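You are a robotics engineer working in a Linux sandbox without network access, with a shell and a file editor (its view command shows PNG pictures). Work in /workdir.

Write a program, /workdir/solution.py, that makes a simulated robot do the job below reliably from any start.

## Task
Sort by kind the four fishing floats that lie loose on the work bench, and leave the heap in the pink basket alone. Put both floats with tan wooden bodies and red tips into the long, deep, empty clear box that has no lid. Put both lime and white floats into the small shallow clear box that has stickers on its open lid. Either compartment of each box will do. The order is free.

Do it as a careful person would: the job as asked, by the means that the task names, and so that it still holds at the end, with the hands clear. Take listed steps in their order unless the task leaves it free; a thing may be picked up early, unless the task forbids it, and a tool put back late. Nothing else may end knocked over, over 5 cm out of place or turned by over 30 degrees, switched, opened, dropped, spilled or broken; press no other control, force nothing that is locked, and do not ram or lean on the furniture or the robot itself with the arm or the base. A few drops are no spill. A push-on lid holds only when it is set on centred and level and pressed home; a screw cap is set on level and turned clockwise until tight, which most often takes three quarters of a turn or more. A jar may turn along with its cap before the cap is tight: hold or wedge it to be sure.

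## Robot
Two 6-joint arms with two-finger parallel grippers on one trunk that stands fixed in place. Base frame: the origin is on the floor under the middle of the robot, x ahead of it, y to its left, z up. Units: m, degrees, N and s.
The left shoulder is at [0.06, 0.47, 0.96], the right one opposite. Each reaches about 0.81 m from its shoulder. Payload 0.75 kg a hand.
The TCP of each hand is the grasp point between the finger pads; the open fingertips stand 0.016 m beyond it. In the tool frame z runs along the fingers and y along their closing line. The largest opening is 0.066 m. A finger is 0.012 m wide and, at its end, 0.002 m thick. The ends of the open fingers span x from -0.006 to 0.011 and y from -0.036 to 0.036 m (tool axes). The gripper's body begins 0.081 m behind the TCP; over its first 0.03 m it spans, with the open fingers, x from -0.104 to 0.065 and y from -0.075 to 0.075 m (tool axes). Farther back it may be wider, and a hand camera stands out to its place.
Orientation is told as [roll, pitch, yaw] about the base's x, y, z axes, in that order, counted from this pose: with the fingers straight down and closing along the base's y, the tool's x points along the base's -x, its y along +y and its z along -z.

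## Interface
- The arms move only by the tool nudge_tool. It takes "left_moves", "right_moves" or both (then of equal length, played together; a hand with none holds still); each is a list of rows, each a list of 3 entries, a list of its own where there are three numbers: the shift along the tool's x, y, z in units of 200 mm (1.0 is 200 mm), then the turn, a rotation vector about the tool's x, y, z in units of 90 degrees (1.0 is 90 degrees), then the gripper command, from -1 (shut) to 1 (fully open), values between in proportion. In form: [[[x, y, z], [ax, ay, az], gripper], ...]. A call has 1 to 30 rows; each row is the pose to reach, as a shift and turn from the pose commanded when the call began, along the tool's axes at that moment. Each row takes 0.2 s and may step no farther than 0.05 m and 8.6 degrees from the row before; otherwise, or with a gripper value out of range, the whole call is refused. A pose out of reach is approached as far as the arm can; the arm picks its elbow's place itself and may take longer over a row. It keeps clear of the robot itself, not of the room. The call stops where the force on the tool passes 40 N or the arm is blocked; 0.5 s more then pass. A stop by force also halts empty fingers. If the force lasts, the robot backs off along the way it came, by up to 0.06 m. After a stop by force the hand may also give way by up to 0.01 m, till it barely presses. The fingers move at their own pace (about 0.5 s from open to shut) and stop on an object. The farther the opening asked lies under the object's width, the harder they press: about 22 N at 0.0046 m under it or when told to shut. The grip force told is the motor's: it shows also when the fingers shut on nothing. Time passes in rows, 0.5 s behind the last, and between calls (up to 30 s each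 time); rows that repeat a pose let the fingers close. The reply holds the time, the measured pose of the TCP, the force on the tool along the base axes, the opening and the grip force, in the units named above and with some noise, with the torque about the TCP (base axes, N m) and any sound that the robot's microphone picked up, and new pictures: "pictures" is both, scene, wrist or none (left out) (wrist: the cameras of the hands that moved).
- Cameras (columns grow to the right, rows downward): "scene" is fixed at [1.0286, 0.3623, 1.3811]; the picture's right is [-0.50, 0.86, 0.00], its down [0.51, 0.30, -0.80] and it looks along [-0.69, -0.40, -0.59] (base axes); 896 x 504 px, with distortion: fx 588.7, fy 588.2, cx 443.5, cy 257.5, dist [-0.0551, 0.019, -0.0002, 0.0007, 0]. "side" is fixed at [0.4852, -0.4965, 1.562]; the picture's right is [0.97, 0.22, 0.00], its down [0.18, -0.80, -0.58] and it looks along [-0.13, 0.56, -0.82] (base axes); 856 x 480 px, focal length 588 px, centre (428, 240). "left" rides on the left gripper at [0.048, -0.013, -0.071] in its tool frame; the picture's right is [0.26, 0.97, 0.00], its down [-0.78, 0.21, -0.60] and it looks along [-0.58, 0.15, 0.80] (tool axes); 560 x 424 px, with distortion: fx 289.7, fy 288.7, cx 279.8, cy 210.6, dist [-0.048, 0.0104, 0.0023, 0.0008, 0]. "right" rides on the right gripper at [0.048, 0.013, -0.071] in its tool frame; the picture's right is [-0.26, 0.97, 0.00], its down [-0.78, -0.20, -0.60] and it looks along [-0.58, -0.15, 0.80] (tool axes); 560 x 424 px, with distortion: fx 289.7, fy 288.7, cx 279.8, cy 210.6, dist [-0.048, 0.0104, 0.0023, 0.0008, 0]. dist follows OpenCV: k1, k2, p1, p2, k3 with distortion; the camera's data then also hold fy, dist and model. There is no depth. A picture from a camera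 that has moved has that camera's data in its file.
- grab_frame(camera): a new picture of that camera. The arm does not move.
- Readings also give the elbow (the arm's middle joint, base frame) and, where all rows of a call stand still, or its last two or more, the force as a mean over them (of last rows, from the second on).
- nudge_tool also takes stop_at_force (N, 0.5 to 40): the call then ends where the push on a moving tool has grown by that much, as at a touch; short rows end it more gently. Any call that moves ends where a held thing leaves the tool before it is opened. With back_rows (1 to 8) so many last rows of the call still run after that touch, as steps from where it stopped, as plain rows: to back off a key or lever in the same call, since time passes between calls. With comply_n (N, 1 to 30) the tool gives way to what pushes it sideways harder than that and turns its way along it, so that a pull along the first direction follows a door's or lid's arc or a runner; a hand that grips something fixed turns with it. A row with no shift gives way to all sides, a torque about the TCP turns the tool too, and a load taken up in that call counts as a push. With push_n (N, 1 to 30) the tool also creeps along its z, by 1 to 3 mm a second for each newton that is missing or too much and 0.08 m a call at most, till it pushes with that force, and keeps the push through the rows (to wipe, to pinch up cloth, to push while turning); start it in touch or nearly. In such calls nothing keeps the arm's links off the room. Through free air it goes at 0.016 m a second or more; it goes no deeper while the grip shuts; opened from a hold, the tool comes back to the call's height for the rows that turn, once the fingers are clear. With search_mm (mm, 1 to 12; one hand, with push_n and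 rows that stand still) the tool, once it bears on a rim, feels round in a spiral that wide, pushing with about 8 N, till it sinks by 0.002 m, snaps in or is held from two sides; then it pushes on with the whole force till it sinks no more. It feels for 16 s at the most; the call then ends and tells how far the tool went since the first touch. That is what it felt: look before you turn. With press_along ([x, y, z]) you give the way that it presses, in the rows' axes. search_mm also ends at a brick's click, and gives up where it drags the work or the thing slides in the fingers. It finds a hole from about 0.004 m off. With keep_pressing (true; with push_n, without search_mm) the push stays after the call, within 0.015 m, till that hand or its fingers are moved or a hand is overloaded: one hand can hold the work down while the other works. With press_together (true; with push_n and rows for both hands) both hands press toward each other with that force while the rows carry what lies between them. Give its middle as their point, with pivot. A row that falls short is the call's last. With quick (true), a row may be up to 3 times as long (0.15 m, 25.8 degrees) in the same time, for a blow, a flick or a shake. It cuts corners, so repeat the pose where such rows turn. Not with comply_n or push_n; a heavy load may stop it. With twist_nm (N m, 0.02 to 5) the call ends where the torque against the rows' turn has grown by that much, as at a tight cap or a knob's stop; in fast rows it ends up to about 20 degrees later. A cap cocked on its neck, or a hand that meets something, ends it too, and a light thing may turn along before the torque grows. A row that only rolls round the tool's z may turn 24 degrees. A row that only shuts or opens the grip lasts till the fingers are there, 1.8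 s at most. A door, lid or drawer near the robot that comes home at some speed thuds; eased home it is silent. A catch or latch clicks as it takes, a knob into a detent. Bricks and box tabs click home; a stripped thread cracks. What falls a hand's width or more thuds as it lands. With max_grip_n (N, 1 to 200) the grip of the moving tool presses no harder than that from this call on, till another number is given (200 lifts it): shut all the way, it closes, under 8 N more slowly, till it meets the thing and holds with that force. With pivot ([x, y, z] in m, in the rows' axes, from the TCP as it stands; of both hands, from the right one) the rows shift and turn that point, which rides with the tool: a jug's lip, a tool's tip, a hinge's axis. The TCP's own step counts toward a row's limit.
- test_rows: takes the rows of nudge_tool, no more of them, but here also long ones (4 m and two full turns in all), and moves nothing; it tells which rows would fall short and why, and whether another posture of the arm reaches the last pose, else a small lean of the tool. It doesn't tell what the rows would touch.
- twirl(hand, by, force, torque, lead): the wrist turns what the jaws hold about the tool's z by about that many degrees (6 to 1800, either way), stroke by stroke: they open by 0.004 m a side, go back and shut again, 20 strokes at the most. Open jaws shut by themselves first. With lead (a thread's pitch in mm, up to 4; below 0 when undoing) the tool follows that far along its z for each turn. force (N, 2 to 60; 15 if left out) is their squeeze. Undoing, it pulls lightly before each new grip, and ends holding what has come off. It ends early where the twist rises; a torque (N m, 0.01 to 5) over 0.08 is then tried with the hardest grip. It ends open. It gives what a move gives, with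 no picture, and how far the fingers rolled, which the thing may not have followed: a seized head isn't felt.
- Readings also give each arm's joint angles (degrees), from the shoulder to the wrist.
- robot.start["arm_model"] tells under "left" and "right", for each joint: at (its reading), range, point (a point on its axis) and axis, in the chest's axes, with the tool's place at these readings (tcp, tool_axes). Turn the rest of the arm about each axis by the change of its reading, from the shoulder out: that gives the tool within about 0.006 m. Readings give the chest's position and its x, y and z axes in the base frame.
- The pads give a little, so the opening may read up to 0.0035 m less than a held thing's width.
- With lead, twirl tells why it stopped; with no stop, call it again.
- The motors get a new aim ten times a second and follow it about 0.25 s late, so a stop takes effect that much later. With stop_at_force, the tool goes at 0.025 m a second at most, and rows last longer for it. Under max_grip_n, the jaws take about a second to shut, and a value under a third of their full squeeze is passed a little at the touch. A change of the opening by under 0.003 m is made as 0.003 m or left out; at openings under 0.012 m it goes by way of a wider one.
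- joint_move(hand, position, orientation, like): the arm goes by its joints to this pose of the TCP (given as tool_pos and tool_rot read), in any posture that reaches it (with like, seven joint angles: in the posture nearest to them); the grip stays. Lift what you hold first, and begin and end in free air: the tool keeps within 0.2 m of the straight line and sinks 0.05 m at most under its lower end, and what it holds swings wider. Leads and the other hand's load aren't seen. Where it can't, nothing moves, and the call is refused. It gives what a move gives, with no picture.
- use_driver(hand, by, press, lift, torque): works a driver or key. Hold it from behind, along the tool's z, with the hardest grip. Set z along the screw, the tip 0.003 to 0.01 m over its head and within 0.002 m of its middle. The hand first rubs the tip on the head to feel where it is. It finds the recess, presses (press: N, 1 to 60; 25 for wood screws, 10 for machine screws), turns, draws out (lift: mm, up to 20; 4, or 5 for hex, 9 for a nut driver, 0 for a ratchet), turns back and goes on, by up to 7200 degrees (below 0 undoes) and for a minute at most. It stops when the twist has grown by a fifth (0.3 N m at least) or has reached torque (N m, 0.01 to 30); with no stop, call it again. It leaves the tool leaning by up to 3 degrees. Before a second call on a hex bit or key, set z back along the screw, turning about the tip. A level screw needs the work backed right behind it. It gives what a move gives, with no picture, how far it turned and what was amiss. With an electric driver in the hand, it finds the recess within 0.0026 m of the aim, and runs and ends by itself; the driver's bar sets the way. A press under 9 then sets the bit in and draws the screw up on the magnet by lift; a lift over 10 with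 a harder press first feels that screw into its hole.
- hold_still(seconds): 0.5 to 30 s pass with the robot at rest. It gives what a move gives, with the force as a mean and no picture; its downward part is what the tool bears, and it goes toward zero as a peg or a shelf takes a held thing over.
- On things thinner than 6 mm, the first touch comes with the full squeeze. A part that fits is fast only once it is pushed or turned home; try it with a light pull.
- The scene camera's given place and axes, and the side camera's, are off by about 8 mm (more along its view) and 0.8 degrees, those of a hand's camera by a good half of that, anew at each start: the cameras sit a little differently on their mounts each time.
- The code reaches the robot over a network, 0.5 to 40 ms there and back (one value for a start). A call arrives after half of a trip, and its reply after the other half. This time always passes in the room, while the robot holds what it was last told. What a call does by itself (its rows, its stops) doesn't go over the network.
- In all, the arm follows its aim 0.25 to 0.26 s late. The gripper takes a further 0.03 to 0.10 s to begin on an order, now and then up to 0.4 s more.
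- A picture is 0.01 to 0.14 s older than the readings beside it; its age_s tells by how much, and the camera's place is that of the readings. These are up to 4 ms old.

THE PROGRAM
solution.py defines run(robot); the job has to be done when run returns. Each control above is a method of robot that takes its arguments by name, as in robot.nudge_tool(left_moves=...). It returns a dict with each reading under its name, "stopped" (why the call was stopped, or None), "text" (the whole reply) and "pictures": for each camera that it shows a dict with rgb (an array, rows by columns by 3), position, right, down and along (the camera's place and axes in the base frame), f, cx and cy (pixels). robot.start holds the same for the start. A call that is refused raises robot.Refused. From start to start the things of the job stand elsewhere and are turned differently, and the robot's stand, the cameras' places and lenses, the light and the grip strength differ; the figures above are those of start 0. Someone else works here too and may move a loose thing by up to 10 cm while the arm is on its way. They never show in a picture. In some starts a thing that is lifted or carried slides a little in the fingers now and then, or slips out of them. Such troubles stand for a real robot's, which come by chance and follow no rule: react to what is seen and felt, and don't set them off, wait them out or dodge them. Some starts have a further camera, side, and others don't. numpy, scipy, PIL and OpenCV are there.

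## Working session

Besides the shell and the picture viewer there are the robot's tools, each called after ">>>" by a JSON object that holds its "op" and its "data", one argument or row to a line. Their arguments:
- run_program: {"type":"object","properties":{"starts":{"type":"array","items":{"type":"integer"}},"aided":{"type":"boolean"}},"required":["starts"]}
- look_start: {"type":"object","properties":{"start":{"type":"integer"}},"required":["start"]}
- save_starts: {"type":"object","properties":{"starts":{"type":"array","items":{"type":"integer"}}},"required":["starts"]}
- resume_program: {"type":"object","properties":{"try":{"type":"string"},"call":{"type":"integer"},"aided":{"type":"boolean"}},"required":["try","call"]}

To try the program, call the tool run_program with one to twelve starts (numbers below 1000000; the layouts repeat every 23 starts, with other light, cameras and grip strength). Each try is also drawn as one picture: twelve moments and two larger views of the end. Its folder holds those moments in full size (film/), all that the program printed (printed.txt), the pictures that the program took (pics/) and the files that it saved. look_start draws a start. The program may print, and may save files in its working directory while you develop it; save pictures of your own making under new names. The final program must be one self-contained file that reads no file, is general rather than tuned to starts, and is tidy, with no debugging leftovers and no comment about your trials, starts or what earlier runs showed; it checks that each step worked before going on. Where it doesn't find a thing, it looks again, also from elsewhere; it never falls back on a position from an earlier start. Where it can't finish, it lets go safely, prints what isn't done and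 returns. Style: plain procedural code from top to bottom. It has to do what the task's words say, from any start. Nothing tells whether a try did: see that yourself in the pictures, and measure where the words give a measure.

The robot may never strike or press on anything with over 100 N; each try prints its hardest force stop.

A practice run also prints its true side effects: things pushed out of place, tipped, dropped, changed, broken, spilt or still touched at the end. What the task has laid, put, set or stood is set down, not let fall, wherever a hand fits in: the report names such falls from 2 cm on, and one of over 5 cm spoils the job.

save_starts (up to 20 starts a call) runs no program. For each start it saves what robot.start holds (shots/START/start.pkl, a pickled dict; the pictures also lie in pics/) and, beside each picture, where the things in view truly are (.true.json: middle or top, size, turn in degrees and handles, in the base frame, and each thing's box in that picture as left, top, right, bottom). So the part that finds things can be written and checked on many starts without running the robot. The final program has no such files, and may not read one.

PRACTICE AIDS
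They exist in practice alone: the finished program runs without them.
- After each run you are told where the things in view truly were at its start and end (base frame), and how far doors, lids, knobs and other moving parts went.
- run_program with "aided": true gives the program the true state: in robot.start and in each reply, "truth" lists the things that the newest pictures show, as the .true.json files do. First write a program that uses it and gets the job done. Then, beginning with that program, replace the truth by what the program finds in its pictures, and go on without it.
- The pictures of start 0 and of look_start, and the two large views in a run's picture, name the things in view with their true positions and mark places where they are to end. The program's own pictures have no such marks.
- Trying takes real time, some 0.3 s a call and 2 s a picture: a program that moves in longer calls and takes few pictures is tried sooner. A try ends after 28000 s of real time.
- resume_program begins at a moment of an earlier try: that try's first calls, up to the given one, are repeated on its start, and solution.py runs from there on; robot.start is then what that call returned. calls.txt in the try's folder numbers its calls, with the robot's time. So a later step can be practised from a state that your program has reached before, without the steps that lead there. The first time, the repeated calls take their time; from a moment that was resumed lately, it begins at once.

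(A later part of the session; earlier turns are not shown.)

```bash
cd /workdir && cat src/p4.py src/p5.py
```

```text
# ------------------------------------------------------------------ planning where the hand fits

def float_balls(kind, centre, axis):
    """A float as a string of balls: their middles and radii."""
    at = np.linspace(FLOATS[kind]["at"][0] + 1, FLOATS[kind]["at"][-1] - 1, 11)
    return centre + np.outer(at, axis) / 1000, np.interp(at, FLOATS[kind]["at"], FLOATS[kind]["radius"]) / 1000


def finger_balls(opening, z, held):
    """For each opening, points on the fingers and in a float that they hold, and the points' radii."""
    apart = opening[:, None, None, None] * [[[0, 0.5, 0]], [[0, -0.5, 0]]]
    points = (finger_points(0, z) + apart).reshape(len(opening), -1, 3)
    radii = np.zeros(points.shape[1])
    if held:
        middles, sizes = float_balls(held["kind"], held["centre"], held["axis"])
        points = np.concatenate([points, np.broadcast_to(middles, (len(opening),) + middles.shape)], 1)
        radii = np.r_[radii, sizes]
    return points, radii


def drop_below(axes, opening, held):
    """How far the lowest point of the fingers, or of what they hold, lies under the TCP."""
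    points, radii = finger_balls(opening, FINGER[:2, 0], held)
    return (radii - (points * axes[:, None, 2]).sum(2)).max(1)


def block_distance(points, low, high):
    """The distance of points, given as (pose, xyz, point), to a block; negative inside it."""
    beyond = np.maximum(low[:, None] - points, points - high[:, None])
    return np.sqrt((np.maximum(beyond, 0) ** 2).sum(1)) + np.minimum(beyond.max(1), 0)


def clearance(world, tcp, axes, opening, held=None, inside=None):
    """For each pose, the room between the hand and the things around; the fingers may be inside one box."""
    local, radii = finger_balls(opening, np.r_[np.arange(0.016, -0.045, -0.007), -0.052, -0.065], held)
    fingers, body = tcp[..., None] + axes @ local.transpose(0, 2, 1), tcp[..., None] + axes @ BODY.T
    gaps = [body[:, 2] - BENCH - 0.014, block_distance(body, *STAND)]
    for box in world["found"]:
        origin, turned = box_pose(world, box)
        if np.linalg.norm(tcp - origin, axis=1).min() > 0.3:
            continue
        (x, y), height, lid = (BOXES[box][key] for key in ("half", "height", "lid"))
        block = np.array([-x, -y, -1]), np.array([x, lid[1] if lid else y, height])
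        gaps.append(block_distance(turned.T @ (body - origin[:, None]), *block))
        points = turned.T @ (fingers - origin[:, None])
        if box == inside:
            along = points[:, 0] * np.sign(points[:, 0, :1])
            wall = np.minimum(np.minimum(along, x - along), y - np.abs(points[:, 1])) - WALL
            above = points[:, 2] - height
            gaps.append(np.where((wall > 0) & (above > 0), np.hypot(wall, above), np.maximum(wall, above)) - radii)
        else:
            gaps.append(block_distance(points, *block) - radii)
    low = local[0, :, 2] + radii > 0
    for other in world["floats"]:
        if np.linalg.norm(tcp - other["centre"], axis=1).min() < 0.09:
            for middle, size in zip(*float_balls(other["kind"], other["centre"], level(other["yaw"]))):
                apart = np.sqrt(((fingers[:, :, low] - middle[:, None]) ** 2).sum(1)) - size - radii[low]
                gaps.append(0.006 + 0.35 * apart)               # brushing a float matters less
    return np.min([gap.min(1) for gap in gaps], 0)


def excess(value, limit, scale):
    return (np.maximum(value - limit, 0) / scale) ** 2


def pose_cost(world, hand, tcp, axes, opening, held, inside):
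    """How awkward each pose is, with the way straight down to it; under 1 or so is easy."""
    above = np.c_[tcp[:, :2], np.full(len(tcp), TRAVEL_HEIGHT)]
    reach = np.maximum(wrist_distance(world, hand, tcp, axes), wrist_distance(world, hand, above, axes))
    spin = np.abs(spin_of(world, hand, tcp, axes))
    room = clearance(world, tcp, axes, opening, held, inside)
    return (excess(reach, WRIST_REACH - 0.001, 0.001) + excess(reach, 0.565, 0.04)
            + excess(spin, 135 * DEG, 2 * DEG) + excess(spin, 0, 240 * DEG)
            + excess(-room, -0.008, 0.002) + excess(-room, -0.022, 0.014)
            + excess(np.arccos(-axes[:, 2, 2].clip(-1, 1)), 0, 35 * DEG))


def cheapest(world, costs, low, high, near):
    """The parameters within bounds that cost least; where near is given, those close to it."""
    span = np.subtract(high, low)

    def score(tries):
        strayed = 0 if near is None else (((tries - near) / (0.1 * span)) ** 2).sum(1)
        return -costs(tries.clip(low, high))[0] - (((tries - tries.clip(low, high)) / span) ** 2).sum(1) - strayed

    if near is None:
        tries = refine(world, score, world["rng"].uniform(low, high, (2000, len(span))), 0.08 * span, 9, 24, 14, 0.82)[0]
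    else:
        tries = np.array([near] * 4)
    best = refine(world, score, tries, 0.035 * span, 14, 4, 40, 0.84)[0][0].clip(low, high)
    cost, tcp, axes = (value[0] for value in costs(best[None]))
    return {"cost": float(cost), "pose": (tcp, axes), "choice": best}


def leaning_axes(world, hand, points, spin, sideways, outward):
    """Tool axes for fingertips at these points, leaning outward as told, or farther if reach calls for it."""
    away = points - shoulder(world, hand)
    distance, lever = np.hypot(away[:, 0], away[:, 1]), WRIST_TO_TCP + PAD[2]
    for height in (BENCH + 0.01, TRAVEL_HEIGHT - 0.01):
        under = shoulder(world, hand)[2] - height
        slant = np.hypot(distance, under)
        sine = (slant ** 2 + lever ** 2 - (WRIST_REACH - 0.001) ** 2) / (2 * lever * np.cos(sideways) * slant)
        outward = np.maximum(outward, np.arcsin(sine.clip(-1, 1)) - np.arctan2(under, distance))
    leaned = Rotation.from_euler("ZYX", np.c_[heading(away), -outward, sideways]).as_matrix()
    return leaned @ tool_axes(spin)


def plan_grasp(world, hand, target, flip, near=None):
    """The pose in which the open fingertips stand on either side of a float, touching what it lies on."""
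    inside = box_holding(world, target["centre"])

    def costs(tries):
        skew, roll, pitch, opening = tries.T
        axes = tool_axes(target["yaw"] + flip + skew, roll, pitch)
        rise = drop_below(axes, opening, None) - FLOAT_RADIUS + axes[:, 2, 0] * PAD[0]
        depth = rise / -axes[:, 2, 2]
        tcp = target["centre"] - axes[..., 0] * PAD[0] - axes[..., 2] * depth[:, None]
        bite = FINGER[0, 0] - depth
        leeway = (opening - 2 * FLOAT_RADIUS / np.cos(skew) - 0.01 * np.abs(np.tan(skew))) / 2
        cost = excess(-bite, -0.0058, 0.0012) + excess(-leeway, -0.008, 0.0025) + excess(np.abs(skew), 0, 20 * DEG)
        return cost + pose_cost(world, hand, tcp, axes, opening, None, inside), tcp, axes

    plan = cheapest(world, costs, [-40 * DEG, -25 * DEG, -42 * DEG, 0.019], [40 * DEG, 25 * DEG, 42 * DEG, 0.034], near)
    tcp, axes = plan["pose"]
    lie = level(target["yaw"]) @ axes * [1, 0, 1]
    held = {"kind": target["kind"], "centre": (target["centre"] - tcp) @ axes, "axis": unit(lie)}
    return dict(plan, hand=hand, flip=flip, opening=plan["choice"][3], held=held)


def plan_release(world, hand, held, box, spot=None, near=None):
    """The pose in which to let a float go: low over the floor of a box, or else on the bench at a spot.

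    On the bench it is laid so that it points at the other arm, which can then lean along it.
    """
    origin, turned = box_pose(world, box) if box else (np.r_[spot[:2], BENCH], np.eye(3))
    x, y = BOXES[box]["half"] - 0.014 if box else (0.003, 0.003)
    floor = BENCH + (WALL if box else 0)

    def costs(tries):
        points, opening = origin + tries[:, 3:5] @ turned.T[:2], np.full(len(tries), LETTING_GO)
        axes = leaning_axes(world, hand, points, *tries.T[:3])
        offset = axes @ held["centre"]
        tcp = points - offset
        tcp[:, 2] = floor + drop_below(axes, opening, held) + tries[:, 5]
        fall = tcp[:, 2] + offset[:, 2] - floor - FLOAT_RADIUS
        cost = excess(fall, 0, 0.008 if box else 0.004) + excess(fall, 0.013, 0.0015)
        if not box:
            askew = np.sin(heading(axes @ held["axis"]) - heading(origin - shoulder(world, other_hand(hand))))
            cost = cost + (askew / 0.4) ** 2
        return cost + pose_cost(world, hand, tcp, axes, opening, held, box), tcp, axes

    low, high = [-140 * DEG, -20 * DEG, -10 * DEG, -x, -y, 0.001], [140 * DEG, 20 * DEG, 42 * DEG, x, y, 0.02]
    plans = [cheapest(world, costs, low, high, near)]
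    while near is None and len(plans) < 4 and 5 < min(plan["cost"] for plan in plans) < TOO_AWKWARD * 2:
        plans.append(cheapest(world, costs, low, high, None))
    plan = min(plans, key=lambda one: one["cost"])
    tcp, axes = plan["pose"]
    return dict(plan, box=box, spot=spot, fall=(tcp + axes @ held["centre"])[2] - floor - FLOAT_RADIUS)


def other_hand(hand):
    return HANDS[1 - HANDS.index(hand)]


def plan_handover(world, hand, held, origin):
    """Where on the bench, on the way from origin to a box, to lay a float down for the other hand."""
    other, home = other_hand(hand), FLOATS[held["kind"]]["box"]
    places = [box_pose(world, box)[0] for box in sorted(world["found"])]
    ends = places + [np.mean(places, 0), 0.75 * places[0] + 0.25 * places[-1], 0.25 * places[0] + 0.75 * places[-1]]
    spots = np.array([origin + share * (end - origin) for end in ends for share in np.linspace(0, 0.8, 9)])
    spots[:, 2] = BENCH + FLOAT_RADIUS
    upright = np.broadcast_to(FINGERS_DOWN, (len(spots), 3, 3))
    rough = excess(-clearance(world, spots + UP * 0.01, upright, np.full(len(spots), 0.03)), -0.025, 0.006)
    rough += sum(excess(wrist_distance(world, h, spots, upright), 0.57, 0.04) for h in HANDS)
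    plans = []
    for spot in spots[np.argsort(rough)[:3]]:
        laid = {"kind": held["kind"], "centre": spot, "yaw": heading(spot - shoulder(world, other))}
        release, grasp = plan_release(world, hand, held, None, spot), plan_grasp(world, other, laid, 0.0)
        onward = grasp["cost"] + plan_release(world, other, grasp["held"], home)["cost"]
        plans.append(dict(release, cost=release["cost"] + onward + HANDOVER_COST))
    return min(plans, key=lambda plan: plan["cost"])


def plan_transfer(world, target):
    """The grasp, by either hand and either way round, and the release that bring a float on most easily."""
    home = FLOATS[target["kind"]]["box"]
    grasps = sorted((plan_grasp(world, hand, target, flip) for hand in HANDS for flip in (0.0, np.pi)),
                    key=lambda plan: plan["cost"])
    best, least = None, np.inf
    for handover in (False, True):
        for grasp in grasps:
            if grasp["cost"] + handover * (HANDOVER_COST + 3) < least:
                hand, held = grasp["hand"], grasp["held"]
                release = (plan_handover(world, hand, held, target["centre"]) if handover
                           else plan_release(world, hand, held, home))
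                if grasp["cost"] + release["cost"] < least:
                    best, least = (grasp, release), grasp["cost"] + release["cost"]
    return best


def carry_height(world, hand, goal, held):
    """The least height of the TCP at which a float can be carried to above a goal."""
    here = true_pose(world, hand)
    for height in np.arange(BENCH + 0.06, TRAVEL_HEIGHT + 0.015, 0.005):
        poses = line(world, hand, raised(world, hand, here, height), raised(world, hand, goal, height))
        tcp, axes = (np.array(part) for part in zip(*poses))
        if clearance(dict(world, floats=[]), tcp, axes, np.full(len(tcp), LETTING_GO), held).min() > 0.015:
            break
    return height

# ------------------------------------------------------------------ looking

def take_shot(robot, world, name):
    return make_shot(world, name, robot.grab_frame(camera=name)["pictures"][name])


def digest(world, shot):
    """Bring the boxes and the calibration up to date from a shot, and note in it which boxes it bears out."""
    if shot["name"] in HANDS:
        mask_fingers(world, shot)
    for box in world["found"]:
        world["cov"][world["slot"][box], world["slot"][box]] += (0.006 * BOX_SPREAD) ** 2
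    shot["boxes"] = [box for box in sorted(world["found"]) if observe_box(world, shot, box)]
    forget(world, "play", 0)
    return shot


def go_to_view(robot, world, hand, point, spin=0.0, ahead=0.11, distance=0.2):
    """Bring a hand's camera to where it sees a point on the bench past the fingers."""
    point = np.r_[point[:2], BENCH]
    axes = tool_axes(heading(point - shoulder(world, hand)) + spin)
    view = lean_to_reach(world, hand, (point - axes @ [-ahead, 0, distance], axes), point, 0.585)
    park(robot, world, other_hand(hand))
    travel(robot, world, hand, raised(world, hand, view, TRAVEL_HEIGHT))


def shots_from_all_round(robot, world, hands):
    """Pictures by the hands of one part of the bench after another, each from two sides."""
    for spin in (0, 50 * DEG):
        for hand in hands:
            for point in LOOKOUTS[hand]:
                go_to_view(robot, world, hand, point, spin if hand == "right" else -spin)
                yield take_shot(robot, world, hand)


def fixed_shots(robot, world):
    for hand in HANDS:
        park(robot, world, hand)
    return [take_shot(robot, world, name) for name in world["fixed"]]


def nearest_hand(world, point):
    return min(HANDS, key=lambda hand: np.linalg.norm(point - shoulder(world, hand)))


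def find_boxes(robot, world, shots):
    """Find the boxes that aren't known, in these shots or else with the hands' cameras."""
    def adopt(box, shots, least):
        traces = [(search_box(world, shot, box, WORK_AREA), shot) for shot in shots]
        trace, shot = max(traces, key=lambda pair: pair[0]["score"], default=({"score": 0}, None))
        if trace["score"] > least and is_whole_box(trace):
            absorb_box(world, shot, box, trace)
            forget(world, "play", 0)

    for box in sorted(set(BOXES) - world["found"]):
        adopt(box, shots, 0.62)
    views = shots_from_all_round(robot, world, HANDS)
    while len(world["found"]) < len(BOXES):
        shot = next(views, None)
        if shot is None:
            raise Setback("a box can't be found")
        mask_fingers(world, shot)
        for box in sorted(set(BOXES) - world["found"]):
            adopt(box, [shot], 0.7)


def calibrate(robot, world, hand):
    """Find out how an arm and its camera truly stand, from three views of the box nearest to it."""
    box = min(BOXES, key=lambda name: np.linalg.norm(box_pose(world, name)[0] - shoulder(world, hand)))
    shots = []
    for spin, ahead, distance in ((0, 0.14, 0.23), (-50 * DEG, 0.10, 0.2), (50 * DEG, 0.10, 0.17)):
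        go_to_view(robot, world, hand, box_pose(world, box)[0], spin, ahead, distance)
        shots.append(take_shot(robot, world, hand))
    if not calibrate_mount(world, shots):
        print("the", hand, "camera doesn't show its fingers clearly")
    if sum(box in digest(world, shot)["boxes"] for shot in shots) < 2:
        world["found"].remove(box)
        forget(world, hand, 0)
        raise Setback(f"the {hand} hand doesn't see the {box} box where it was expected")
    world["calibrated"].add(hand)


def is_home(world, one):
    return box_holding(world, one["centre"]) == FLOATS[one["kind"]]["box"]


def note_floats(world, shot, area):
    """The floats that a shot shows in an area; they replace earlier sightings at the same places."""
    seen = see_floats(world, shot, area)
    world["floats"] = seen + [old for old in world["floats"]
                              if all(np.linalg.norm(old["centre"] - new["centre"]) > 0.018 for new in seen)]
    return seen


def count_in_box(robot, world, kind):
    """How many floats of a kind lie in their box, looked at from up to three sides."""
    box, most = FLOATS[kind]["box"], 0
    hand = nearest_hand(world, box_pose(world, box)[0])
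    for spin in (0, 60 * DEG, -60 * DEG):
        go_to_view(robot, world, hand, box_pose(world, box)[0], spin, 0.09, 0.2)
        shot = digest(world, take_shot(robot, world, hand))
        seen = note_floats(world, shot, around(box_pose(world, box)[0], 0.2))
        if box in shot["boxes"]:
            most = max(most, sum(one["kind"] == kind and is_home(world, one) for one in seen))
        if most >= FLOATS_OF_A_KIND:
            break
    return most


def find_strays(robot, world):
    """The floats that aren't in their boxes yet; none only when all have been counted there."""
    shots = fixed_shots(robot, world)
    find_boxes(robot, world, shots)
    for hand in HANDS:
        if hand not in world["calibrated"]:
            calibrate(robot, world, hand)
    seen = distinct([one for shot in shots for one in see_floats(world, digest(world, shot), WORK_AREA)], 0.016)
    seen = [one for one in seen if all(np.linalg.norm(one["centre"] - at) > 0.015 for at in world["phantoms"])]
    world["floats"] = distinct(seen + [one for one in world["floats"] if is_home(world, one)], 0.016)
    if all(is_home(world, one) for one in world["floats"]):
        world["count"] = {kind: count_in_box(robot, world, kind) for kind in FLOATS}
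        if min(world["count"].values()) >= FLOATS_OF_A_KIND:
            return []
    views = shots_from_all_round(robot, world, HANDS)
    while all(is_home(world, one) for one in world["floats"]):
        shot = next(views, None)
        if shot is None:
            raise Setback("a float can't be found")
        note_floats(world, digest(world, shot), WORK_AREA)
    return [one for one in world["floats"] if not is_home(world, one)]


# ------------------------------------------------------------------ moving one float

def look_for(robot, world, hand, target, radius):
    """A float as the hand's camera sees it now, within a radius of where it was; None if it is gone."""
    world["floats"] = [one for one in world["floats"] if one is not target]
    seen = note_floats(world, digest(world, take_shot(robot, world, hand)), around(target["centre"], radius + 0.03))
    seen = [one for one in seen if one["kind"] == target["kind"] and not is_home(world, one)]
    found = min(seen, key=lambda one: np.linalg.norm(one["centre"] - target["centre"]), default=None)
    if found is None or np.linalg.norm(found["centre"] - target["centre"]) > radius:
        return None
    world["floats"] = [one for one in world["floats"] if one is not found]
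    return found


def has_moved(one, earlier):
    return np.linalg.norm(one["centre"] - earlier["centre"]) > 0.012 or abs(wrap(one["yaw"] - earlier["yaw"])) > 15 * DEG


def above(pose, height):
    return pose[0] + UP * height, pose[1]


def close_in(robot, world, target):
    """Bring the open fingers to just over a float, looking on the way; gives the grasp and the release."""
    world["floats"] = [one for one in world["floats"] if one is not target]
    for _ in range(4):
        grasp, release = plan_transfer(world, target)
        if grasp["cost"] + release["cost"] > 2 * TOO_AWKWARD:
            raise Setback(f"no hand fits at the {target['kind']} float or at its box")
        hand, axes, planned = grasp["hand"], grasp["pose"][1], target
        view = lean_to_reach(world, hand, (target["centre"] - axes @ [-0.04, 0, 0.14], axes), target["centre"], 0.59)
        park(robot, world, other_hand(hand))
        travel(robot, world, hand, raised(world, hand, view, TRAVEL_HEIGHT))
        target = look_for(robot, world, hand, planned, 0.13)
        if target is None:
            world["phantoms"].append(planned["centre"])
            raise Setback(f"the {planned['kind']} float isn't where it was")
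        if has_moved(target, planned):
            continue
        grasp = plan_grasp(world, hand, target, grasp["flip"], grasp["choice"])
        world["arm"][hand]["opening"] = grasp["opening"]
        travel(robot, world, hand, above(grasp["pose"], 0.038))
        target = look_for(robot, world, hand, target, 0.02)
        if target is None or has_moved(target, planned):
            raise Setback(f"the {planned['kind']} float has moved")
        grasp = plan_grasp(world, hand, target, grasp["flip"], grasp["choice"])
        if grasp["cost"] < TOO_AWKWARD:
            return dict(grasp, origin=target["centre"]), release
    raise Setback(f"the {target['kind']} float keeps moving")


def pinch(robot, world, grasp):
    """Set the fingertips lightly on the bench beside the float, shut them and lift it."""
    hand, pose = grasp["hand"], grasp["pose"]
    arm = world["arm"][hand]
    arm["opening"] = grasp["opening"]
    follow(robot, world, hand, [above(pose, 0.018)])
    settle(robot, world, hand, above(pose, 0.018))
    short = lower(robot, world, hand, above(pose, -0.003)) - 0.003
    if short < -0.002:
        short = lower(robot, world, hand, above(pose, -0.006)) - 0.006
    if short > 0.0045:
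        raise Setback("the fingers have landed on something")
    relax(robot, world, hand)
    set_fingers(robot, world, hand, 0)
    if not 0.007 < world["reading"][hand + "_width"] < 0.016:
        set_fingers(robot, world, hand, grasp["opening"])
        raise Setback("the fingers have missed the float")
    arm["held"] = dict(grasp["held"], origin=grasp["origin"])
    follow(robot, world, hand, [above(pose, 0.03)])
    check_hold(robot, world, hand)


def check_hold(robot, world, hand):
    """Make sure that the float is still in the fingers and see how it lies there; gives the shot."""
    arm = world["arm"][hand]
    if not is_holding(world, hand):
        raise Setback("the float has slipped out")
    shot = take_shot(robot, world, hand)
    arm["held"] = see_held_float(world, shot, arm["held"]) or arm["held"]
    return shot


def set_down(robot, world, hand, release):
    """Carry the held float to its box or spot, check the place from close by, lower it and let go."""
    arm, box = world["arm"][hand], release["box"]
    release = plan_release(world, hand, arm["held"], box, release["spot"], release["choice"])
    for _ in range(4):
        height = carry_height(world, hand, release["pose"], arm["held"])
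        travel(robot, world, hand, raised(world, hand, release["pose"], height), height)
        shot = digest(world, check_hold(robot, world, hand))
        planned = release
        if box and box not in shot["boxes"]:
            go_to_view(robot, world, hand, box_pose(world, box)[0], ahead=0.15, distance=0.17)
            if box not in digest(world, check_hold(robot, world, hand))["boxes"]:
                raise Setback(f"the {box} box isn't where it was")
        release = plan_release(world, hand, arm["held"], box, release["spot"], release["choice"])
        if release["cost"] > planned["cost"] + 3:
            release = min(release, plan_release(world, hand, arm["held"], box, release["spot"]), key=lambda p: p["cost"])
        if release["cost"] > 2 * TOO_AWKWARD:
            raise Setback("the hand doesn't fit where the float is to go")
        if np.linalg.norm((release["pose"][0] - true_pose(world, hand)[0])[:2]) < 0.015 and (not box or box in shot["boxes"]):
            break
    top = raised(world, hand, release["pose"], height)
    follow(robot, world, hand, [top, above(top, -0.008)])
    settle(robot, world, hand, above(top, -0.008))
    short = lower(robot, world, hand, release["pose"])
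    if short + release["fall"] > 0.024:
        raise Setback("the hand is held up on the way down")
    if short > 0.002:
        relax(robot, world, hand)
    set_fingers(robot, world, hand, LETTING_GO)
    arm["held"] = None
    withdraw(robot, world, hand)


def withdraw(robot, world, hand):
    """Lift a hand straight up out of the things, and open it if it is empty."""
    here = true_pose(world, hand)
    if here[0][2] < TRAVEL_HEIGHT - 0.005:
        follow(robot, world, hand, [raised(world, hand, here, TRAVEL_HEIGHT)])
    if not is_holding(world, hand) and world["arm"][hand]["opening"] < FULL_OPENING:
        world["arm"][hand]["held"] = None
        set_fingers(robot, world, hand, FULL_OPENING)


def move_float(robot, world, target):
    grasp, release = close_in(robot, world, target)
    hand, box = grasp["hand"], release["box"]
    pinch(robot, world, grasp)
    set_down(robot, world, hand, release)
    tcp = true_pose(world, hand)[0]
    seen = note_floats(world, digest(world, take_shot(robot, world, hand)), around(tcp, 0.1))
    arrived = any(one["kind"] == target["kind"] and box_holding(world, one["centre"]) == box for one in seen)
    print(f"a {target['kind']} float is", "set down" if arrived else "let go but not seen",
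          f"in the {box} box" if box else "for the other hand")


def free_hands(robot, world):
    """After a setback: lay a float that is still held back where it came from, and lift the hands clear."""
    for hand in HANDS:
        held = world["arm"][hand]["held"]
        if held and is_holding(world, hand):
            box = box_holding(world, held["origin"])
            set_down(robot, world, hand, plan_release(world, hand, held, box, held["origin"]))
        withdraw(robot, world, hand)


# ------------------------------------------------------------------ the job

def run(robot):
    world = new_world(robot.start)
    for hand in HANDS:
        take_over(robot, world, hand)
    setbacks, done = 0, False
    for _ in range(ROUNDS):
        try:
            free_hands(robot, world)
            strays = find_strays(robot, world)
            done = not strays
            if done:
                break
            move_float(robot, world, strays[setbacks % len(strays)])
        except (Setback, robot.Refused) as setback:
            print("setback:", setback)
            setbacks += 1
    for _ in range(3):
        try:
            free_hands(robot, world)
            for hand in HANDS:
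                park(robot, world, hand)
            break
        except (Setback, robot.Refused) as setback:
            print("setback:", setback)
    if done:
        print("done: both wooden floats lie in the deep box and both lime floats in the shallow box")
        return
    for kind, shape in FLOATS.items():
        home = sum(one["kind"] == kind and is_home(world, one) for one in world["floats"])
        if home < FLOATS_OF_A_KIND:
            print(f"not done: only {home} of the {kind} floats seen in the {shape['box']} box")
```

```bash
cd /workdir && cat src/p2.py
```

```text
# ------------------------------------------------------------------ cameras

def project(camera, points):
    local = (points - camera["position"]) @ camera["axes"]
    depth = np.maximum(local[..., 2], 1e-3)
    x, y = np.clip(local[..., 0] / depth, -1.6, 1.6), np.clip(local[..., 1] / depth, -1.6, 1.6)
    k1, k2, p1, p2, k3 = camera["dist"]
    r2 = x * x + y * y
    radial = 1 + r2 * (k1 + r2 * (k2 + r2 * k3))
    bent = np.stack([x * radial + 2 * p1 * x * y + p2 * (r2 + 2 * x * x),
                     y * radial + p1 * (r2 + 2 * y * y) + 2 * p2 * x * y], -1)
    return bent * camera["focal"] + camera["centre"]


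def sample(image, pixels, outside=0.0):
    """The image's values at any array of pixel positions."""
    flat = pixels.reshape(-1, 2).astype(np.float32)
    padded = np.vstack([flat, np.zeros((-len(flat) % 1024, 2), np.float32)]).reshape(-1, 1024, 2)
    values = cv2.remap(image, padded, None, cv2.INTER_LINEAR, borderValue=(outside,) * 4)
    return values.reshape((-1,) + image.shape[2:])[:len(flat)].reshape(pixels.shape[:-1] + image.shape[2:])


def displaced(camera, change):
    """A camera shifted by change[:3] and turned about itself by change[3:]."""
    return dict(camera, position=camera["position"] + change[:3], axes=turn_by(change[3:]) @ camera["axes"])


def seen_from(camera, origin, axes):
    """A camera expressed in another frame."""
    return dict(camera, position=(camera["position"] - origin) @ axes, axes=axes.T @ camera["axes"])


def make_shot(world, name, picture):
    """A picture with its camera as told: in the base frame if fixed, in the tool frame if on a hand."""
    rgb = picture["rgb"].astype(np.float32)
    told = Rotation.from_matrix(np.array([picture["right"], picture["down"], picture["along"]]).T)
    camera = {
        "position": np.array(picture["position"], float),
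        "axes": told.as_matrix(),
        "focal": np.array([picture["f"], picture.get("fy", picture["f"])]),
        "centre": np.array([picture["cx"], picture["cy"]]),
        "dist": np.array(picture.get("dist", np.zeros(5)), float),
    }
    shot = {
        "name": name,
        "camera": camera,
        "grey": cv2.GaussianBlur(rgb.mean(2), (0, 0), 0.6),
        "chroma": np.dstack([rgb[..., 1] - rgb[..., 2], rgb[..., 0] - rgb[..., 1]]),
        "clear": np.ones(rgb.shape[:2], np.float32),
    }
    if name in HANDS:
        shot["camera"] = seen_from(camera, *read_pose(world["reading"], name))
        shot["joints"] = read_joints(world, name)
        shot["opening"] = world["reading"][name + "_width"]
    return shot


def mounted_camera(world, shot, x):
    """A shot's camera, corrected for how it sits on its mount."""
    return displaced(shot["camera"], x[world["slot"][shot["name"]][-6:]])


def camera_of(world, shot, x=None):
    """A shot's camera in the base frame, with all corrections."""
    x = world["x"] if x is None else x
    camera = mounted_camera(world, shot, x)
    if shot["name"] in HANDS:
        tcp, axes = pose_at(world, shot["name"], shot["joints"], x)
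        camera = dict(camera, position=tcp + axes @ camera["position"], axes=axes @ camera["axes"])
    return displaced(camera, x[world["slot"]["play"]])


def mask_fingers(world, shot):
    """Mark what the hand's own fingers hide in its picture."""
    camera = mounted_camera(world, shot, world["x"])
    for section in (np.linspace(0.016, -0.02, 5), np.linspace(-0.02, -0.037, 4), np.linspace(-0.037, -0.08, 12)):
        for finger in finger_points(shot["opening"], section):
            local = (finger - camera["position"]) @ camera["axes"]
            local = local[local[:, 2] > 0.004]
            pixels = local[:, :2] / local[:, 2:] * camera["focal"] + camera["centre"]
            cv2.fillConvexPoly(shot["clear"], cv2.convexHull(pixels.astype(np.int32)), 0)


def plan_view(camera, area, height, cell):
    """A level grid over an area, and the pixels that show it."""
    xs, ys = np.arange(area[0], area[1], cell), np.arange(area[2], area[3], cell)
    grid = np.stack(np.broadcast_arrays(xs[None, :], ys[:, None], height), -1)
    return grid, project(camera, grid)


def around(point, radius):
    return point[0] - radius, point[0] + radius, point[1] - radius, point[1] + radius


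# ------------------------------------------------------------------ fitting outlines to pictures

def cut_up(lines, length):
    """Lines cut into short pieces: their middles, and their spans from end to end."""
    middles, spans = [], []
    for a, b in np.array(lines, float):
        count = max(1, round(np.linalg.norm(b - a) / length))
        middles += [a + (b - a) * (k + 0.5) / count for k in range(count)]
        spans += [(b - a) / count] * count
    return np.array(middles), np.array(spans)


def rim_outline(box):
    """The top edges of a box's walls, divider and lid."""
    x, y = BOXES[box]["half"] - WALL / 2
    z, corner = BOXES[box]["height"] - 0.0005, 0.005
    lines = [((0, corner - y, z - 0.001), (0, y - corner, z - 0.001))]
    frames = [(-y, y)]
    if BOXES[box]["lid"]:
        frames.append((BOXES[box]["lid"][0] + WALL / 2, BOXES[box]["lid"][1] - WALL / 2))
    for y0, y1 in frames:
        lines += [((corner - x, side, z), (x - corner, side, z)) for side in (y0, y1)]
        lines += [((side, y0 + corner, z), (side, y1 - corner, z)) for side in (-x, x)]
    return cut_up(lines, 0.011)


def finger_outline(opening):
    """The fingers' edges in their hand's picture, running so that the finger is always on one side."""
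    lines = []
    for side in (-1, 1):
        corners = ((FINGER_OUTLINE + [0, opening / 2, 0]) * [1, side, 1])[::side]
        lines += [(a + 0.07 * (b - a), b - 0.07 * (b - a)) for a, b in zip(corners, corners[1:])]
    return cut_up(lines, 0.004)


def ridge_strength(middle, one_side, other_side):
    """How clearly, from 0 to 1, a line stands out bright from both its sides."""
    least = np.log((middle + 25) / (np.maximum(one_side, other_side) + 25))
    most = np.log((middle + 25) / (np.minimum(one_side, other_side) + 25))
    edge = np.tanh(np.maximum(most + 2 * np.minimum(least, 0), 0) / 0.15) * (least > -0.02)
    return np.nan_to_num(0.75 * np.tanh(np.maximum(least, 0) / 0.07) + 0.25 * edge) * (middle > 70)


def cross_cuts(shot, camera, middles, spans, reach, rim):
    """Across each piece of an outline, how much the picture looks like a rim, or like a finger's edge.

    Gives the pieces' pixels, their normals, the step in pixels between samples, and the strengths.
    """
    pixels = project(camera, middles)
    along = project(camera, middles + spans / 2) - project(camera, middles - spans / 2)
    normals = unit(along[:, ::-1] * [-1, 1])
    distance = np.linalg.norm(middles - camera["position"], axis=1)
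    step = np.maximum(0.5, 0.00055 * camera["focal"][0] / distance) if rim else np.full(len(middles), 0.6)
    half = int(min(200, np.max(reach / step))) + 10
    across = (np.arange(-half, half + 1) * step[:, None])[:, :, None, None] * normals[:, None, None]
    spots = pixels[:, None, None] + across + np.linspace(-0.4, 0.4, 5)[:, None] * along[:, None, None]
    grey = sample(shot["grey"], spots, np.nan).mean(2)
    before, after = grey[:, :-8], grey[:, 8:]
    if rim:
        strength = ridge_strength(grey[:, 4:-4], before, after)
    else:
        rise = np.maximum(grey[:, 2:-6] - grey[:, 6:-2], 0) / np.maximum(np.maximum(before, after), 40)
        strength = np.nan_to_num(np.tanh(rise / 0.35) * np.clip((110 - np.minimum(before, after)) / 30, 0, 1))
    return pixels, normals, step, strength


def align_outline(world, shot, camera, outline, cov, rim=True):
    """The camera, within covariance cov of the given one, in which an outline fits the picture best."""
    rng, information = world["rng"], np.linalg.inv(cov)
    change, left_over = np.zeros(6), cov
    height, width = shot["grey"].shape
    for blurs in ((9, 6, 4, 3, 2, 1.2, 0.6), (3, 2, 1.2, 0.6), (2, 1.2, 0.6)):
        now = displaced(camera, change)
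        pixels = project(now, outline[0])
        near = (pixels > -30).all(1) & (pixels < [width + 30, height + 30]).all(1)
        if near.sum() < 6:
            break
        middles, spans = outline[0][near], outline[1][near]
        normals = cross_cuts(shot, now, middles, spans, 0, rim)[1]
        jacobian = slopes(lambda d: (project(displaced(now, d), middles) * normals).sum(1), np.zeros(6), range(6))[1]
        reach = 3 * np.sqrt(((jacobian @ left_over) * jacobian).sum(1))
        _, _, step, strength = cross_cuts(shot, now, middles, spans, reach, rim)
        jacobian /= step[:, None]
        stiffness, half = jacobian.T @ jacobian / len(middles), strength.shape[1] // 2
        tries = rng.multivariate_normal(np.zeros(6), left_over, 8000, method="cholesky")
        for blur in np.repeat(blurs, 2):
            soft = gaussian_filter1d(maximum_filter1d(strength, 2 * int(blur) + 1, axis=1), max(0.7, 0.7 * blur), axis=1)
            soft[:, [0, -1]] = 0
            index = np.clip(np.rint(tries @ jacobian.T).astype(int) + half, 0, 2 * half)
            total = tries + change
            score = soft[np.arange(len(middles)), index].sum(1) - ((total @ information) * total).sum(1) / 2
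            best = tries[np.argsort(-score)[:70]]
            jitter = np.linalg.inv(4 * information + stiffness * 4 / blur ** 2)
            tries = np.vstack([best, np.repeat(best, 20, 0) + rng.multivariate_normal(np.zeros(6), jitter, 1400, method="cholesky")])
        change = change + best[0]
        left_over = np.linalg.inv(2 * information + stiffness / 4)
    return displaced(camera, change)


def trace_outline(shot, camera, outline, rim=True):
    """The places where the picture bears out an aligned outline, and how much of it should show."""
    in_view = sample(shot["clear"], project(camera, outline[0])) > 0.99
    trace = {"expected": int(in_view.sum()), "count": 0, "score": 0.0, "crossed": 0}
    if not in_view.any():
        return trace
    middles, spans = outline[0][in_view], outline[1][in_view]
    pixels, normals, step, strength = cross_cuts(shot, camera, middles, spans, 0, rim)
    strength = strength[:, 2:-2]
    peak = strength.max(1)
    weight = np.maximum(strength - peak[:, None] / 2, 0)
    offset = weight @ np.arange(-4, 5) / (weight.sum(1) + 1e-9)
    good = (peak > 0.3) & (np.abs(offset) < 3)
    lengthwise = np.abs(unit(spans)[:, 0]) > 0.7
    trace.update(count=int(good.sum()), score=float(peak[good].sum()),
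                 crossed=int(min((good & lengthwise).sum(), (good & ~lengthwise).sum())),
                 middles=middles[good], normals=normals[good], noise=2 * step[good],
                 pixels=(pixels + normals * (offset * step)[:, None])[good])
    return trace


def trace_misfit(trace, camera):
    return ((project(camera, trace["middles"]) - trace["pixels"]) * trace["normals"]).sum(1) / trace["noise"]


def calibrate_mount(world, shots):
    """Find how a hand's camera sits from the open fingers, which stand out in the mean of its pictures."""
    hand = shots[0]["name"]
    shot = dict(shots[0], grey=np.mean([s["grey"] for s in shots], 0))
    outline = finger_outline(shot["opening"])
    camera = align_outline(world, shot, shot["camera"], outline, np.diag(MOUNT_SPREAD ** 2), rim=False)
    trace = trace_outline(shot, camera, outline, rim=False)
    if trace["count"] < 0.7 * len(outline[0]):
        return False
    absorb(world, lambda x: trace_misfit(trace, mounted_camera(world, shot, x)), [hand])
    return True


# ------------------------------------------------------------------ finding the boxes

def box_camera(world, shot, box, x=None):
    return seen_from(camera_of(world, shot, x), *box_pose(world, box, x))


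def camera_in(camera, pose):
    """A camera in the frame of a box that stands at pose (x, y, yaw)."""
    return seen_from(camera, np.r_[pose[:2], BENCH], turn_by(UP * pose[2]))


def sticker_strength(shot, camera):
    """How clearly, from 0 to 3, the stickers show on the lid; the camera is in the box's frame."""
    ring = level(np.arange(8) * np.pi / 4 + 0.4) * [0.022, 0.014, 0]
    inner = sample(shot["grey"], project(camera, STICKERS[:, None] + 0.22 * ring), np.nan).mean(1)
    outer = np.median(sample(shot["grey"], project(camera, STICKERS[:, None] + ring), np.nan), 1)
    return float(np.nan_to_num(np.tanh(np.maximum(np.log((inner + 25) / (outer + 25)), 0) / 0.1)).sum())


def haze_strength(shot, camera, box):
    """How much paler, from -1 to 1, a box's silhouette is inside than outside."""
    (x, y), height, lid = (BOXES[box][key] for key in ("half", "height", "lid"))
    corners = [(a, b, c) for a in (-x, x) for b in (-y, y) for c in (0, height)]
    corners += [(a, lid[1], height) for a in (-x, x)] if lid else []
    hull = cv2.convexHull(project(camera, np.array(corners)).astype(np.float32))[:, 0]
    millimetre = camera["focal"][0] / np.linalg.norm(camera["position"]) / 1000
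    middles, spans = cut_up(list(zip(hull, np.roll(hull, -1, 0))), 10 * millimetre)
    steps = np.array([4, 6, 8])[:, None, None] * millimetre * unit(spans[:, ::-1] * [1, -1])
    inner, outer = (sample(shot["grey"], middles + side * steps, np.nan).mean(0) for side in (-1, 1))
    paler = np.tanh(np.log((inner + 25) / (outer + 25)) / 0.12) * sample(shot["clear"], middles)
    return float(np.nan_to_num(paler).mean())


def extra_score(shot, camera, box):
    """What speaks for a box besides its rim."""
    return 30 * haze_strength(shot, camera, box) + (3 * sticker_strength(shot, camera) if BOXES[box]["lid"] else 0)


def match_box(world, shot, box, camera, cov):
    """Align a box's rim near where the camera, given in the box's frame, would show it."""
    camera = align_outline(world, shot, camera, rim_outline(box), cov)
    trace = trace_outline(shot, camera, rim_outline(box))
    trace["score"] = (trace["score"] + extra_score(shot, camera, box)) / (len(rim_outline(box)[0]) + 30)
    return dict(trace, camera=camera)


def match_known_box(world, shot, box):
    """Trace a box where it is expected, searching as widely as the estimates leave open."""
    camera = box_camera(world, shot, box)

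    def change(x):
        other = box_camera(world, shot, box, x)
        return np.r_[other["position"], turn_of(other["axes"] @ camera["axes"].T)]

    slots = np.concatenate([world["slot"][name] for name in (shot["name"], box, "play")])
    jacobian = slopes(change, world["x"], slots)[1]
    return match_box(world, shot, box, camera, 2 * jacobian @ world["cov"][np.ix_(slots, slots)] @ jacobian.T)


def box_guesses(shot, camera, box, area):
    """The few poses (x, y, yaw) in an area at which the most of a box's rim lies on bright lines."""
    cell, bins = 0.0015, 12
    margin = 0.15
    wide = (area[0] - margin, area[1] + margin, area[2] - margin, area[3] + margin)
    grid, pixels = plan_view(camera, wide, BENCH + BOXES[box]["height"], cell)
    grain = cell * camera["focal"][0] / max(camera["position"][2] - BENCH, 0.05)
    top = sample(cv2.GaussianBlur(shot["grey"], (0, 0), 0.25 * grain), pixels)
    clear = cv2.erode(sample(shot["clear"], pixels), np.ones((5, 5)))
    ridges = []
    for direction in level(np.arange(bins) * np.pi / bins)[:, :2]:
        def strip(shift):
            spots = 8 + np.linspace(-3.5, 3.5, 15)[:, None] * direction + shift * direction[::-1] * [-1, 1]
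            kernel = np.prod(np.maximum(1 - np.abs(np.dstack(np.meshgrid(range(17), range(17)))[:, :, None] - spots), 0), 3)
            return cv2.filter2D(top, -1, kernel.mean(2))
        ridge = ridge_strength(strip(0), strip(-2.4), strip(2.4)) * clear
        ridges.append(cv2.GaussianBlur(cv2.dilate(ridge.astype(np.float32), np.ones((4, 4))), (0, 0), 1)[::2, ::2].copy())
    middles, spans = rim_outline(box)
    rim = round(margin / cell / 2)
    rows, columns = ridges[0].shape[0] - 2 * rim, ridges[0].shape[1] - 2 * rim
    guesses = []
    for yaw in np.arange(0, 360 if BOXES[box]["lid"] else 180, 3) * DEG:
        cells = np.rint(middles @ turn_by(UP * yaw).T / (2 * cell)).astype(int) + rim
        kinds = np.rint((heading(spans) + yaw) / np.pi * bins).astype(int) % bins
        score = np.zeros((rows, columns), np.float32)
        for (i, j, _), k in zip(cells, kinds):
            score += ridges[k][j:j + rows, i:i + columns]
        peaks = np.argwhere((score == cv2.dilate(score, np.ones((15, 15)))) & (score > 0.5 * score.max()))
        for j, i in sorted(peaks, key=lambda peak: -score[tuple(peak)])[:4]:
            guesses.append((score[j, i], np.r_[grid[2 * (j + rim), 2 * (i + rim), :2], yaw]))
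    guesses = [(score + extra_score(shot, camera_in(camera, pose), box), pose)
               for score, pose in sorted(guesses, key=lambda guess: -guess[0])[:120]]
    chosen = []
    for _, pose in sorted(guesses, key=lambda guess: -guess[0]):
        if all(np.hypot(*(pose - other)[:2]) > 0.02 or abs(np.sin(pose[2] - other[2])) > 0.1 for other in chosen):
            chosen.append(pose)
    return chosen[:4]


def search_box(world, shot, box, area):
    """The best trace of a box anywhere in an area, with the box's pose."""
    camera = camera_of(world, shot)
    tilt = 3.5 * DEG if shot["name"] in set(HANDS) - world["calibrated"] else 0.0
    best = {"score": 0.0, "count": 0, "expected": 0}
    for pose in box_guesses(shot, camera, box, area):
        local = camera_in(camera, pose)
        swings = np.c_[np.cross(np.eye(3), local["position"]), np.eye(3)] * np.c_[[tilt, tilt, 2 * DEG]]
        cov = np.diag(np.r_[0.003, 0.003, 0.005, [0.25 * DEG] * 3] ** 2) + swings.T @ swings
        trace = match_box(world, shot, box, local, cov)
        axes = camera["axes"] @ trace["camera"]["axes"].T
        trace["pose"] = np.r_[(camera["position"] - axes @ trace["camera"]["position"])[:2], heading(axes[:, 0])]
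        best = max(best, trace, key=lambda t: t["score"])
    return best


def is_whole_box(trace):
    """Whether a trace is good enough to tell by itself where a box stands."""
    return trace["score"] > 0.55 and bears_out(trace)


def bears_out(trace):
    """Whether a trace confirms a box at the place where it was expected."""
    return trace["count"] >= max(10, 0.6 * trace["expected"]) and trace["crossed"] >= 2


def absorb_box(world, shot, box, trace):
    if "pose" in trace:
        forget(world, box, trace["pose"])
        world["found"].add(box)
    absorb(world, lambda x: trace_misfit(trace, box_camera(world, shot, box, x)), [shot["name"], box, "play"])


def observe_box(world, shot, box):
    """Update a box from a shot, looking around for it if it isn't plainly in its place."""
    trace = match_known_box(world, shot, box)
    if trace["expected"] < 15:
        return False
    if trace["count"] < 0.85 * trace["expected"]:
        other = search_box(world, shot, box, around(box_pose(world, box)[0], 0.16))
        if is_whole_box(other) and other["score"] > trace["score"] + 0.08:
            trace = other
    if not bears_out(trace):
        return False
    absorb_box(world, shot, box, trace)
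    return True


# ------------------------------------------------------------------ finding the floats

def float_pattern(kind):
    """Spots on and beside a float: along, across and toward the viewer (m), and their chroma."""
    shape = FLOATS[kind]
    spots, colours = [], []
    for at in np.arange(shape["at"][0] - 5, shape["at"][-1] + 5, 2.0):
        on = shape["at"][0] < at < shape["at"][-1]
        radius = np.interp(at, shape["at"], shape["radius"]) if on else 0.0
        colour = CHROMA[next(name for end, name in shape["bands"] if at < end)] if on else (0, 0)
        for share in (-0.72, 0, 0.72) if radius > 2.5 else (0,):
            spots.append((at, share * radius, np.sqrt(1 - share ** 2) * radius))
            colours.append(colour)
        for gap in (1.8, 4.5):
            spots += [(at, radius + gap, 0), (at, -radius - gap, 0)]
            colours += [(0, 0), (0, 0)]
    return np.array(spots) / 1000, np.array(colours, np.float32)


def float_likeness(shot, camera, kind, centres, directions):
    """For each pose tried, how well a float's colours correlate with the picture, and how strong they are."""
    spots, colours = float_pattern(kind)
    across = unit(np.cross(camera["position"] - centres, directions))
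    frames = np.stack([directions, across, np.cross(directions, across)], 1)
    pixels = project(camera, centres[:, None] + spots @ frames)
    weight = (sample(shot["clear"], pixels) > 0.99)[..., None].astype(np.float32)
    count = weight.sum(1, keepdims=True) + 1e-6
    seen = sample(shot["chroma"], pixels)
    seen = (seen - (seen * weight).sum(1, keepdims=True) / count) * weight
    wanted = (colours - (colours * weight).sum(1, keepdims=True) / count) * weight
    product, power = (seen * wanted).sum((1, 2)), (wanted ** 2).sum((1, 2)) + 1e-6
    shown = power / ((colours - colours.mean(0)) ** 2).sum()
    likeness = product / np.sqrt(power * ((seen ** 2).sum((1, 2)) + 1e-6))
    return likeness * np.minimum(1, 0.4 + shown) * (0.9 + 0.1 * np.minimum(shown, 1)), product / power


def refine(world, score, tries, spread, rounds, strains=6, brood=15, shrink=0.65):
    """Random search: the best tries (rows of parameters) are each bred with ever smaller changes."""
    scores = score(tries)
    order = np.argsort(-scores)[:strains]
    tries, scores = tries[order], scores[order]
    for k in range(rounds):
        young = tries[:, None] + world["rng"].normal(size=(len(tries), brood, len(spread))) * spread * shrink ** k
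        marks = score(young.reshape(-1, len(spread))).reshape(len(tries), brood)
        better = marks.max(1) > scores
        tries[better] = young[np.arange(len(tries)), marks.argmax(1)][better]
        scores = np.maximum(scores, marks.max(1))
    order = np.argsort(-scores)
    return tries[order], scores[order]


def fit_lying_float(world, shot, camera, kind, spot):
    """The float of a kind that best explains a patch of colour at spot, lying level at its height."""
    def likeness(tries):
        centres = np.c_[tries[:, :2], np.full(len(tries), spot[2])]
        return float_likeness(shot, camera, kind, centres, level(tries[:, 2]))

    yaws, shifts = (v.ravel() for v in np.meshgrid(np.arange(0, 360, 20) * DEG, [-0.007, -0.002, 0.003, 0.009]))
    tries = np.c_[spot[:2] + shifts[:, None] * level(yaws)[:, :2], yaws]
    rough = likeness(tries)[0].max()
    if rough < 0.4:
        return {"likeness": rough}
    tries, scores = refine(world, lambda t: likeness(t)[0], tries, np.array([0.002, 0.002, 8 * DEG]), 7, 3, 30)
    best, score = tries[0], float(scores[0])
    return {"kind": kind, "centre": np.r_[best[:2], spot[2]], "yaw": best[2], "likeness": score,
            "strength": float(likeness(best[None])[1][0])}


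def see_floats(world, shot, area):
    """The floats that a shot shows in an area, on the bench or on the floor of a box."""
    camera = camera_of(world, shot)
    grid, pixels = plan_view(camera, area, BENCH + FLOAT_RADIUS, 0.002)
    colour = sample(shot["chroma"], pixels).sum(2) * sample(shot["clear"], pixels)
    patch = cv2.GaussianBlur(colour, (0, 0), 1.5) - cv2.GaussianBlur(colour, (0, 0), 6)
    peaks = np.argwhere((patch == maximum_filter(patch, 9)) & (patch > 10))
    floats = []
    for j, i in sorted(peaks, key=lambda peak: -patch[tuple(peak)])[:40]:
        if any(np.linalg.norm(grid[j, i] - f["centre"]) < 0.01 for f in floats):
            continue
        best = max((fit_lying_float(world, shot, camera, kind, grid[j, i]) for kind in FLOATS),
                   key=lambda f: f["likeness"])
        if best["likeness"] > 0.72 and best["strength"] > 0.12:
            sight = best["centre"] - camera["position"]
            best["blur"] = sight @ sight / abs(sight[2]) / camera["focal"][0] / best["likeness"] ** 4
            floats.append(best)
    return distinct(floats, 0.011)


def distinct(floats, apart):
    """The floats, without second and less sharp sightings of the same one."""
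    kept = []
    for one in sorted(floats, key=lambda f: f["blur"]):
        if all(np.linalg.norm(one["centre"] - other["centre"]) > apart for other in kept):
            kept.append(one)
    return kept


def see_held_float(world, shot, held):
    """How the float lies in the fingers now, in the tool frame; None if the picture doesn't tell."""
    camera = mounted_camera(world, shot, world["x"])
    unmasked = dict(shot, clear=np.ones_like(shot["clear"]))

    def poses(tries):
        centres = np.c_[tries[:, 0], np.zeros(len(tries)), tries[:, 1]]
        return centres, unit(np.c_[np.cos(tries[:, 2]), tries[:, 3], np.sin(tries[:, 2])])

    def score(tries):
        strain = (((tries - expected) / [0.02, 0.008, 60 * DEG, 0.4]) ** 2).sum(1)
        return float_likeness(unmasked, camera, held["kind"], *poses(tries))[0] - 0.05 * strain

    expected = np.array([held["centre"][0], held["centre"][2], np.arctan2(held["axis"][2], held["axis"][0]), 0])
    spread = np.array([0.005, 0.002, 15 * DEG, 0.05])
    tries, scores = refine(world, score, expected + world["rng"].normal(size=(400, 4)) * spread, spread / 2, 7, 4, 30)
    centres, directions = poses(tries)
    return dict(held, centre=centres[0], axis=directions[0], likeness=scores[0]) if scores[0] > 0.6 else None
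```

```bash
cd /workdir; cat lg.py; ls runs
```

```text
import pickle,numpy as np,cv2,glob,sys
def log(run):
    return pickle.load(open(glob.glob(f'/workdir/runs/{run}*/log.pkl')[0],'rb'))
def sheet(ims,cols,name,q=88):
    ims=list(ims)
    h=max(i.shape[0] for i in ims); w=max(i.shape[1] for i in ims)
    ims=[cv2.copyMakeBorder(i,0,h-i.shape[0],0,w-i.shape[1],0) for i in ims]
    while len(ims)%cols: ims.append(np.zeros_like(ims[0]))
    cv2.imwrite(name,np.vstack([np.hstack(ims[j:j+cols]) for j in range(0,len(ims),cols)]),[1,q])
from scipy.spatial.transform import Rotation as Rot
R0=np.diag([-1.,1.,-1.])
def pose(h,r):
    return np.array(r[h+'_tool_pos']),Rot.from_euler('xyz',r[h+'_tool_rot'],degrees=True).as_matrix()@R0
def proj(p,X):
    A=np.array([p['right'],p['down'],p['along']]); c=(np.asarray(X)-p['position'])@A.T
    x=c[...,0]/c[...,2]; y=c[...,1]/c[...,2]
    k1,k2,p1,p2,k3=p.get('dist',np.zeros(5)); r2=x*x+y*y; s=1+r2*(k1+r2*(k2+r2*k3))
    return np.stack([p['f']*(x*s+2*p1*x*y+p2*(r2+2*x*x))+p['cx'],p.get('fy',p['f'])*(y*s+p1*(r2+2*y*y)+2*p2*x*y)+p['cy']],-1)
003_start0
004_start0
005_start0
```

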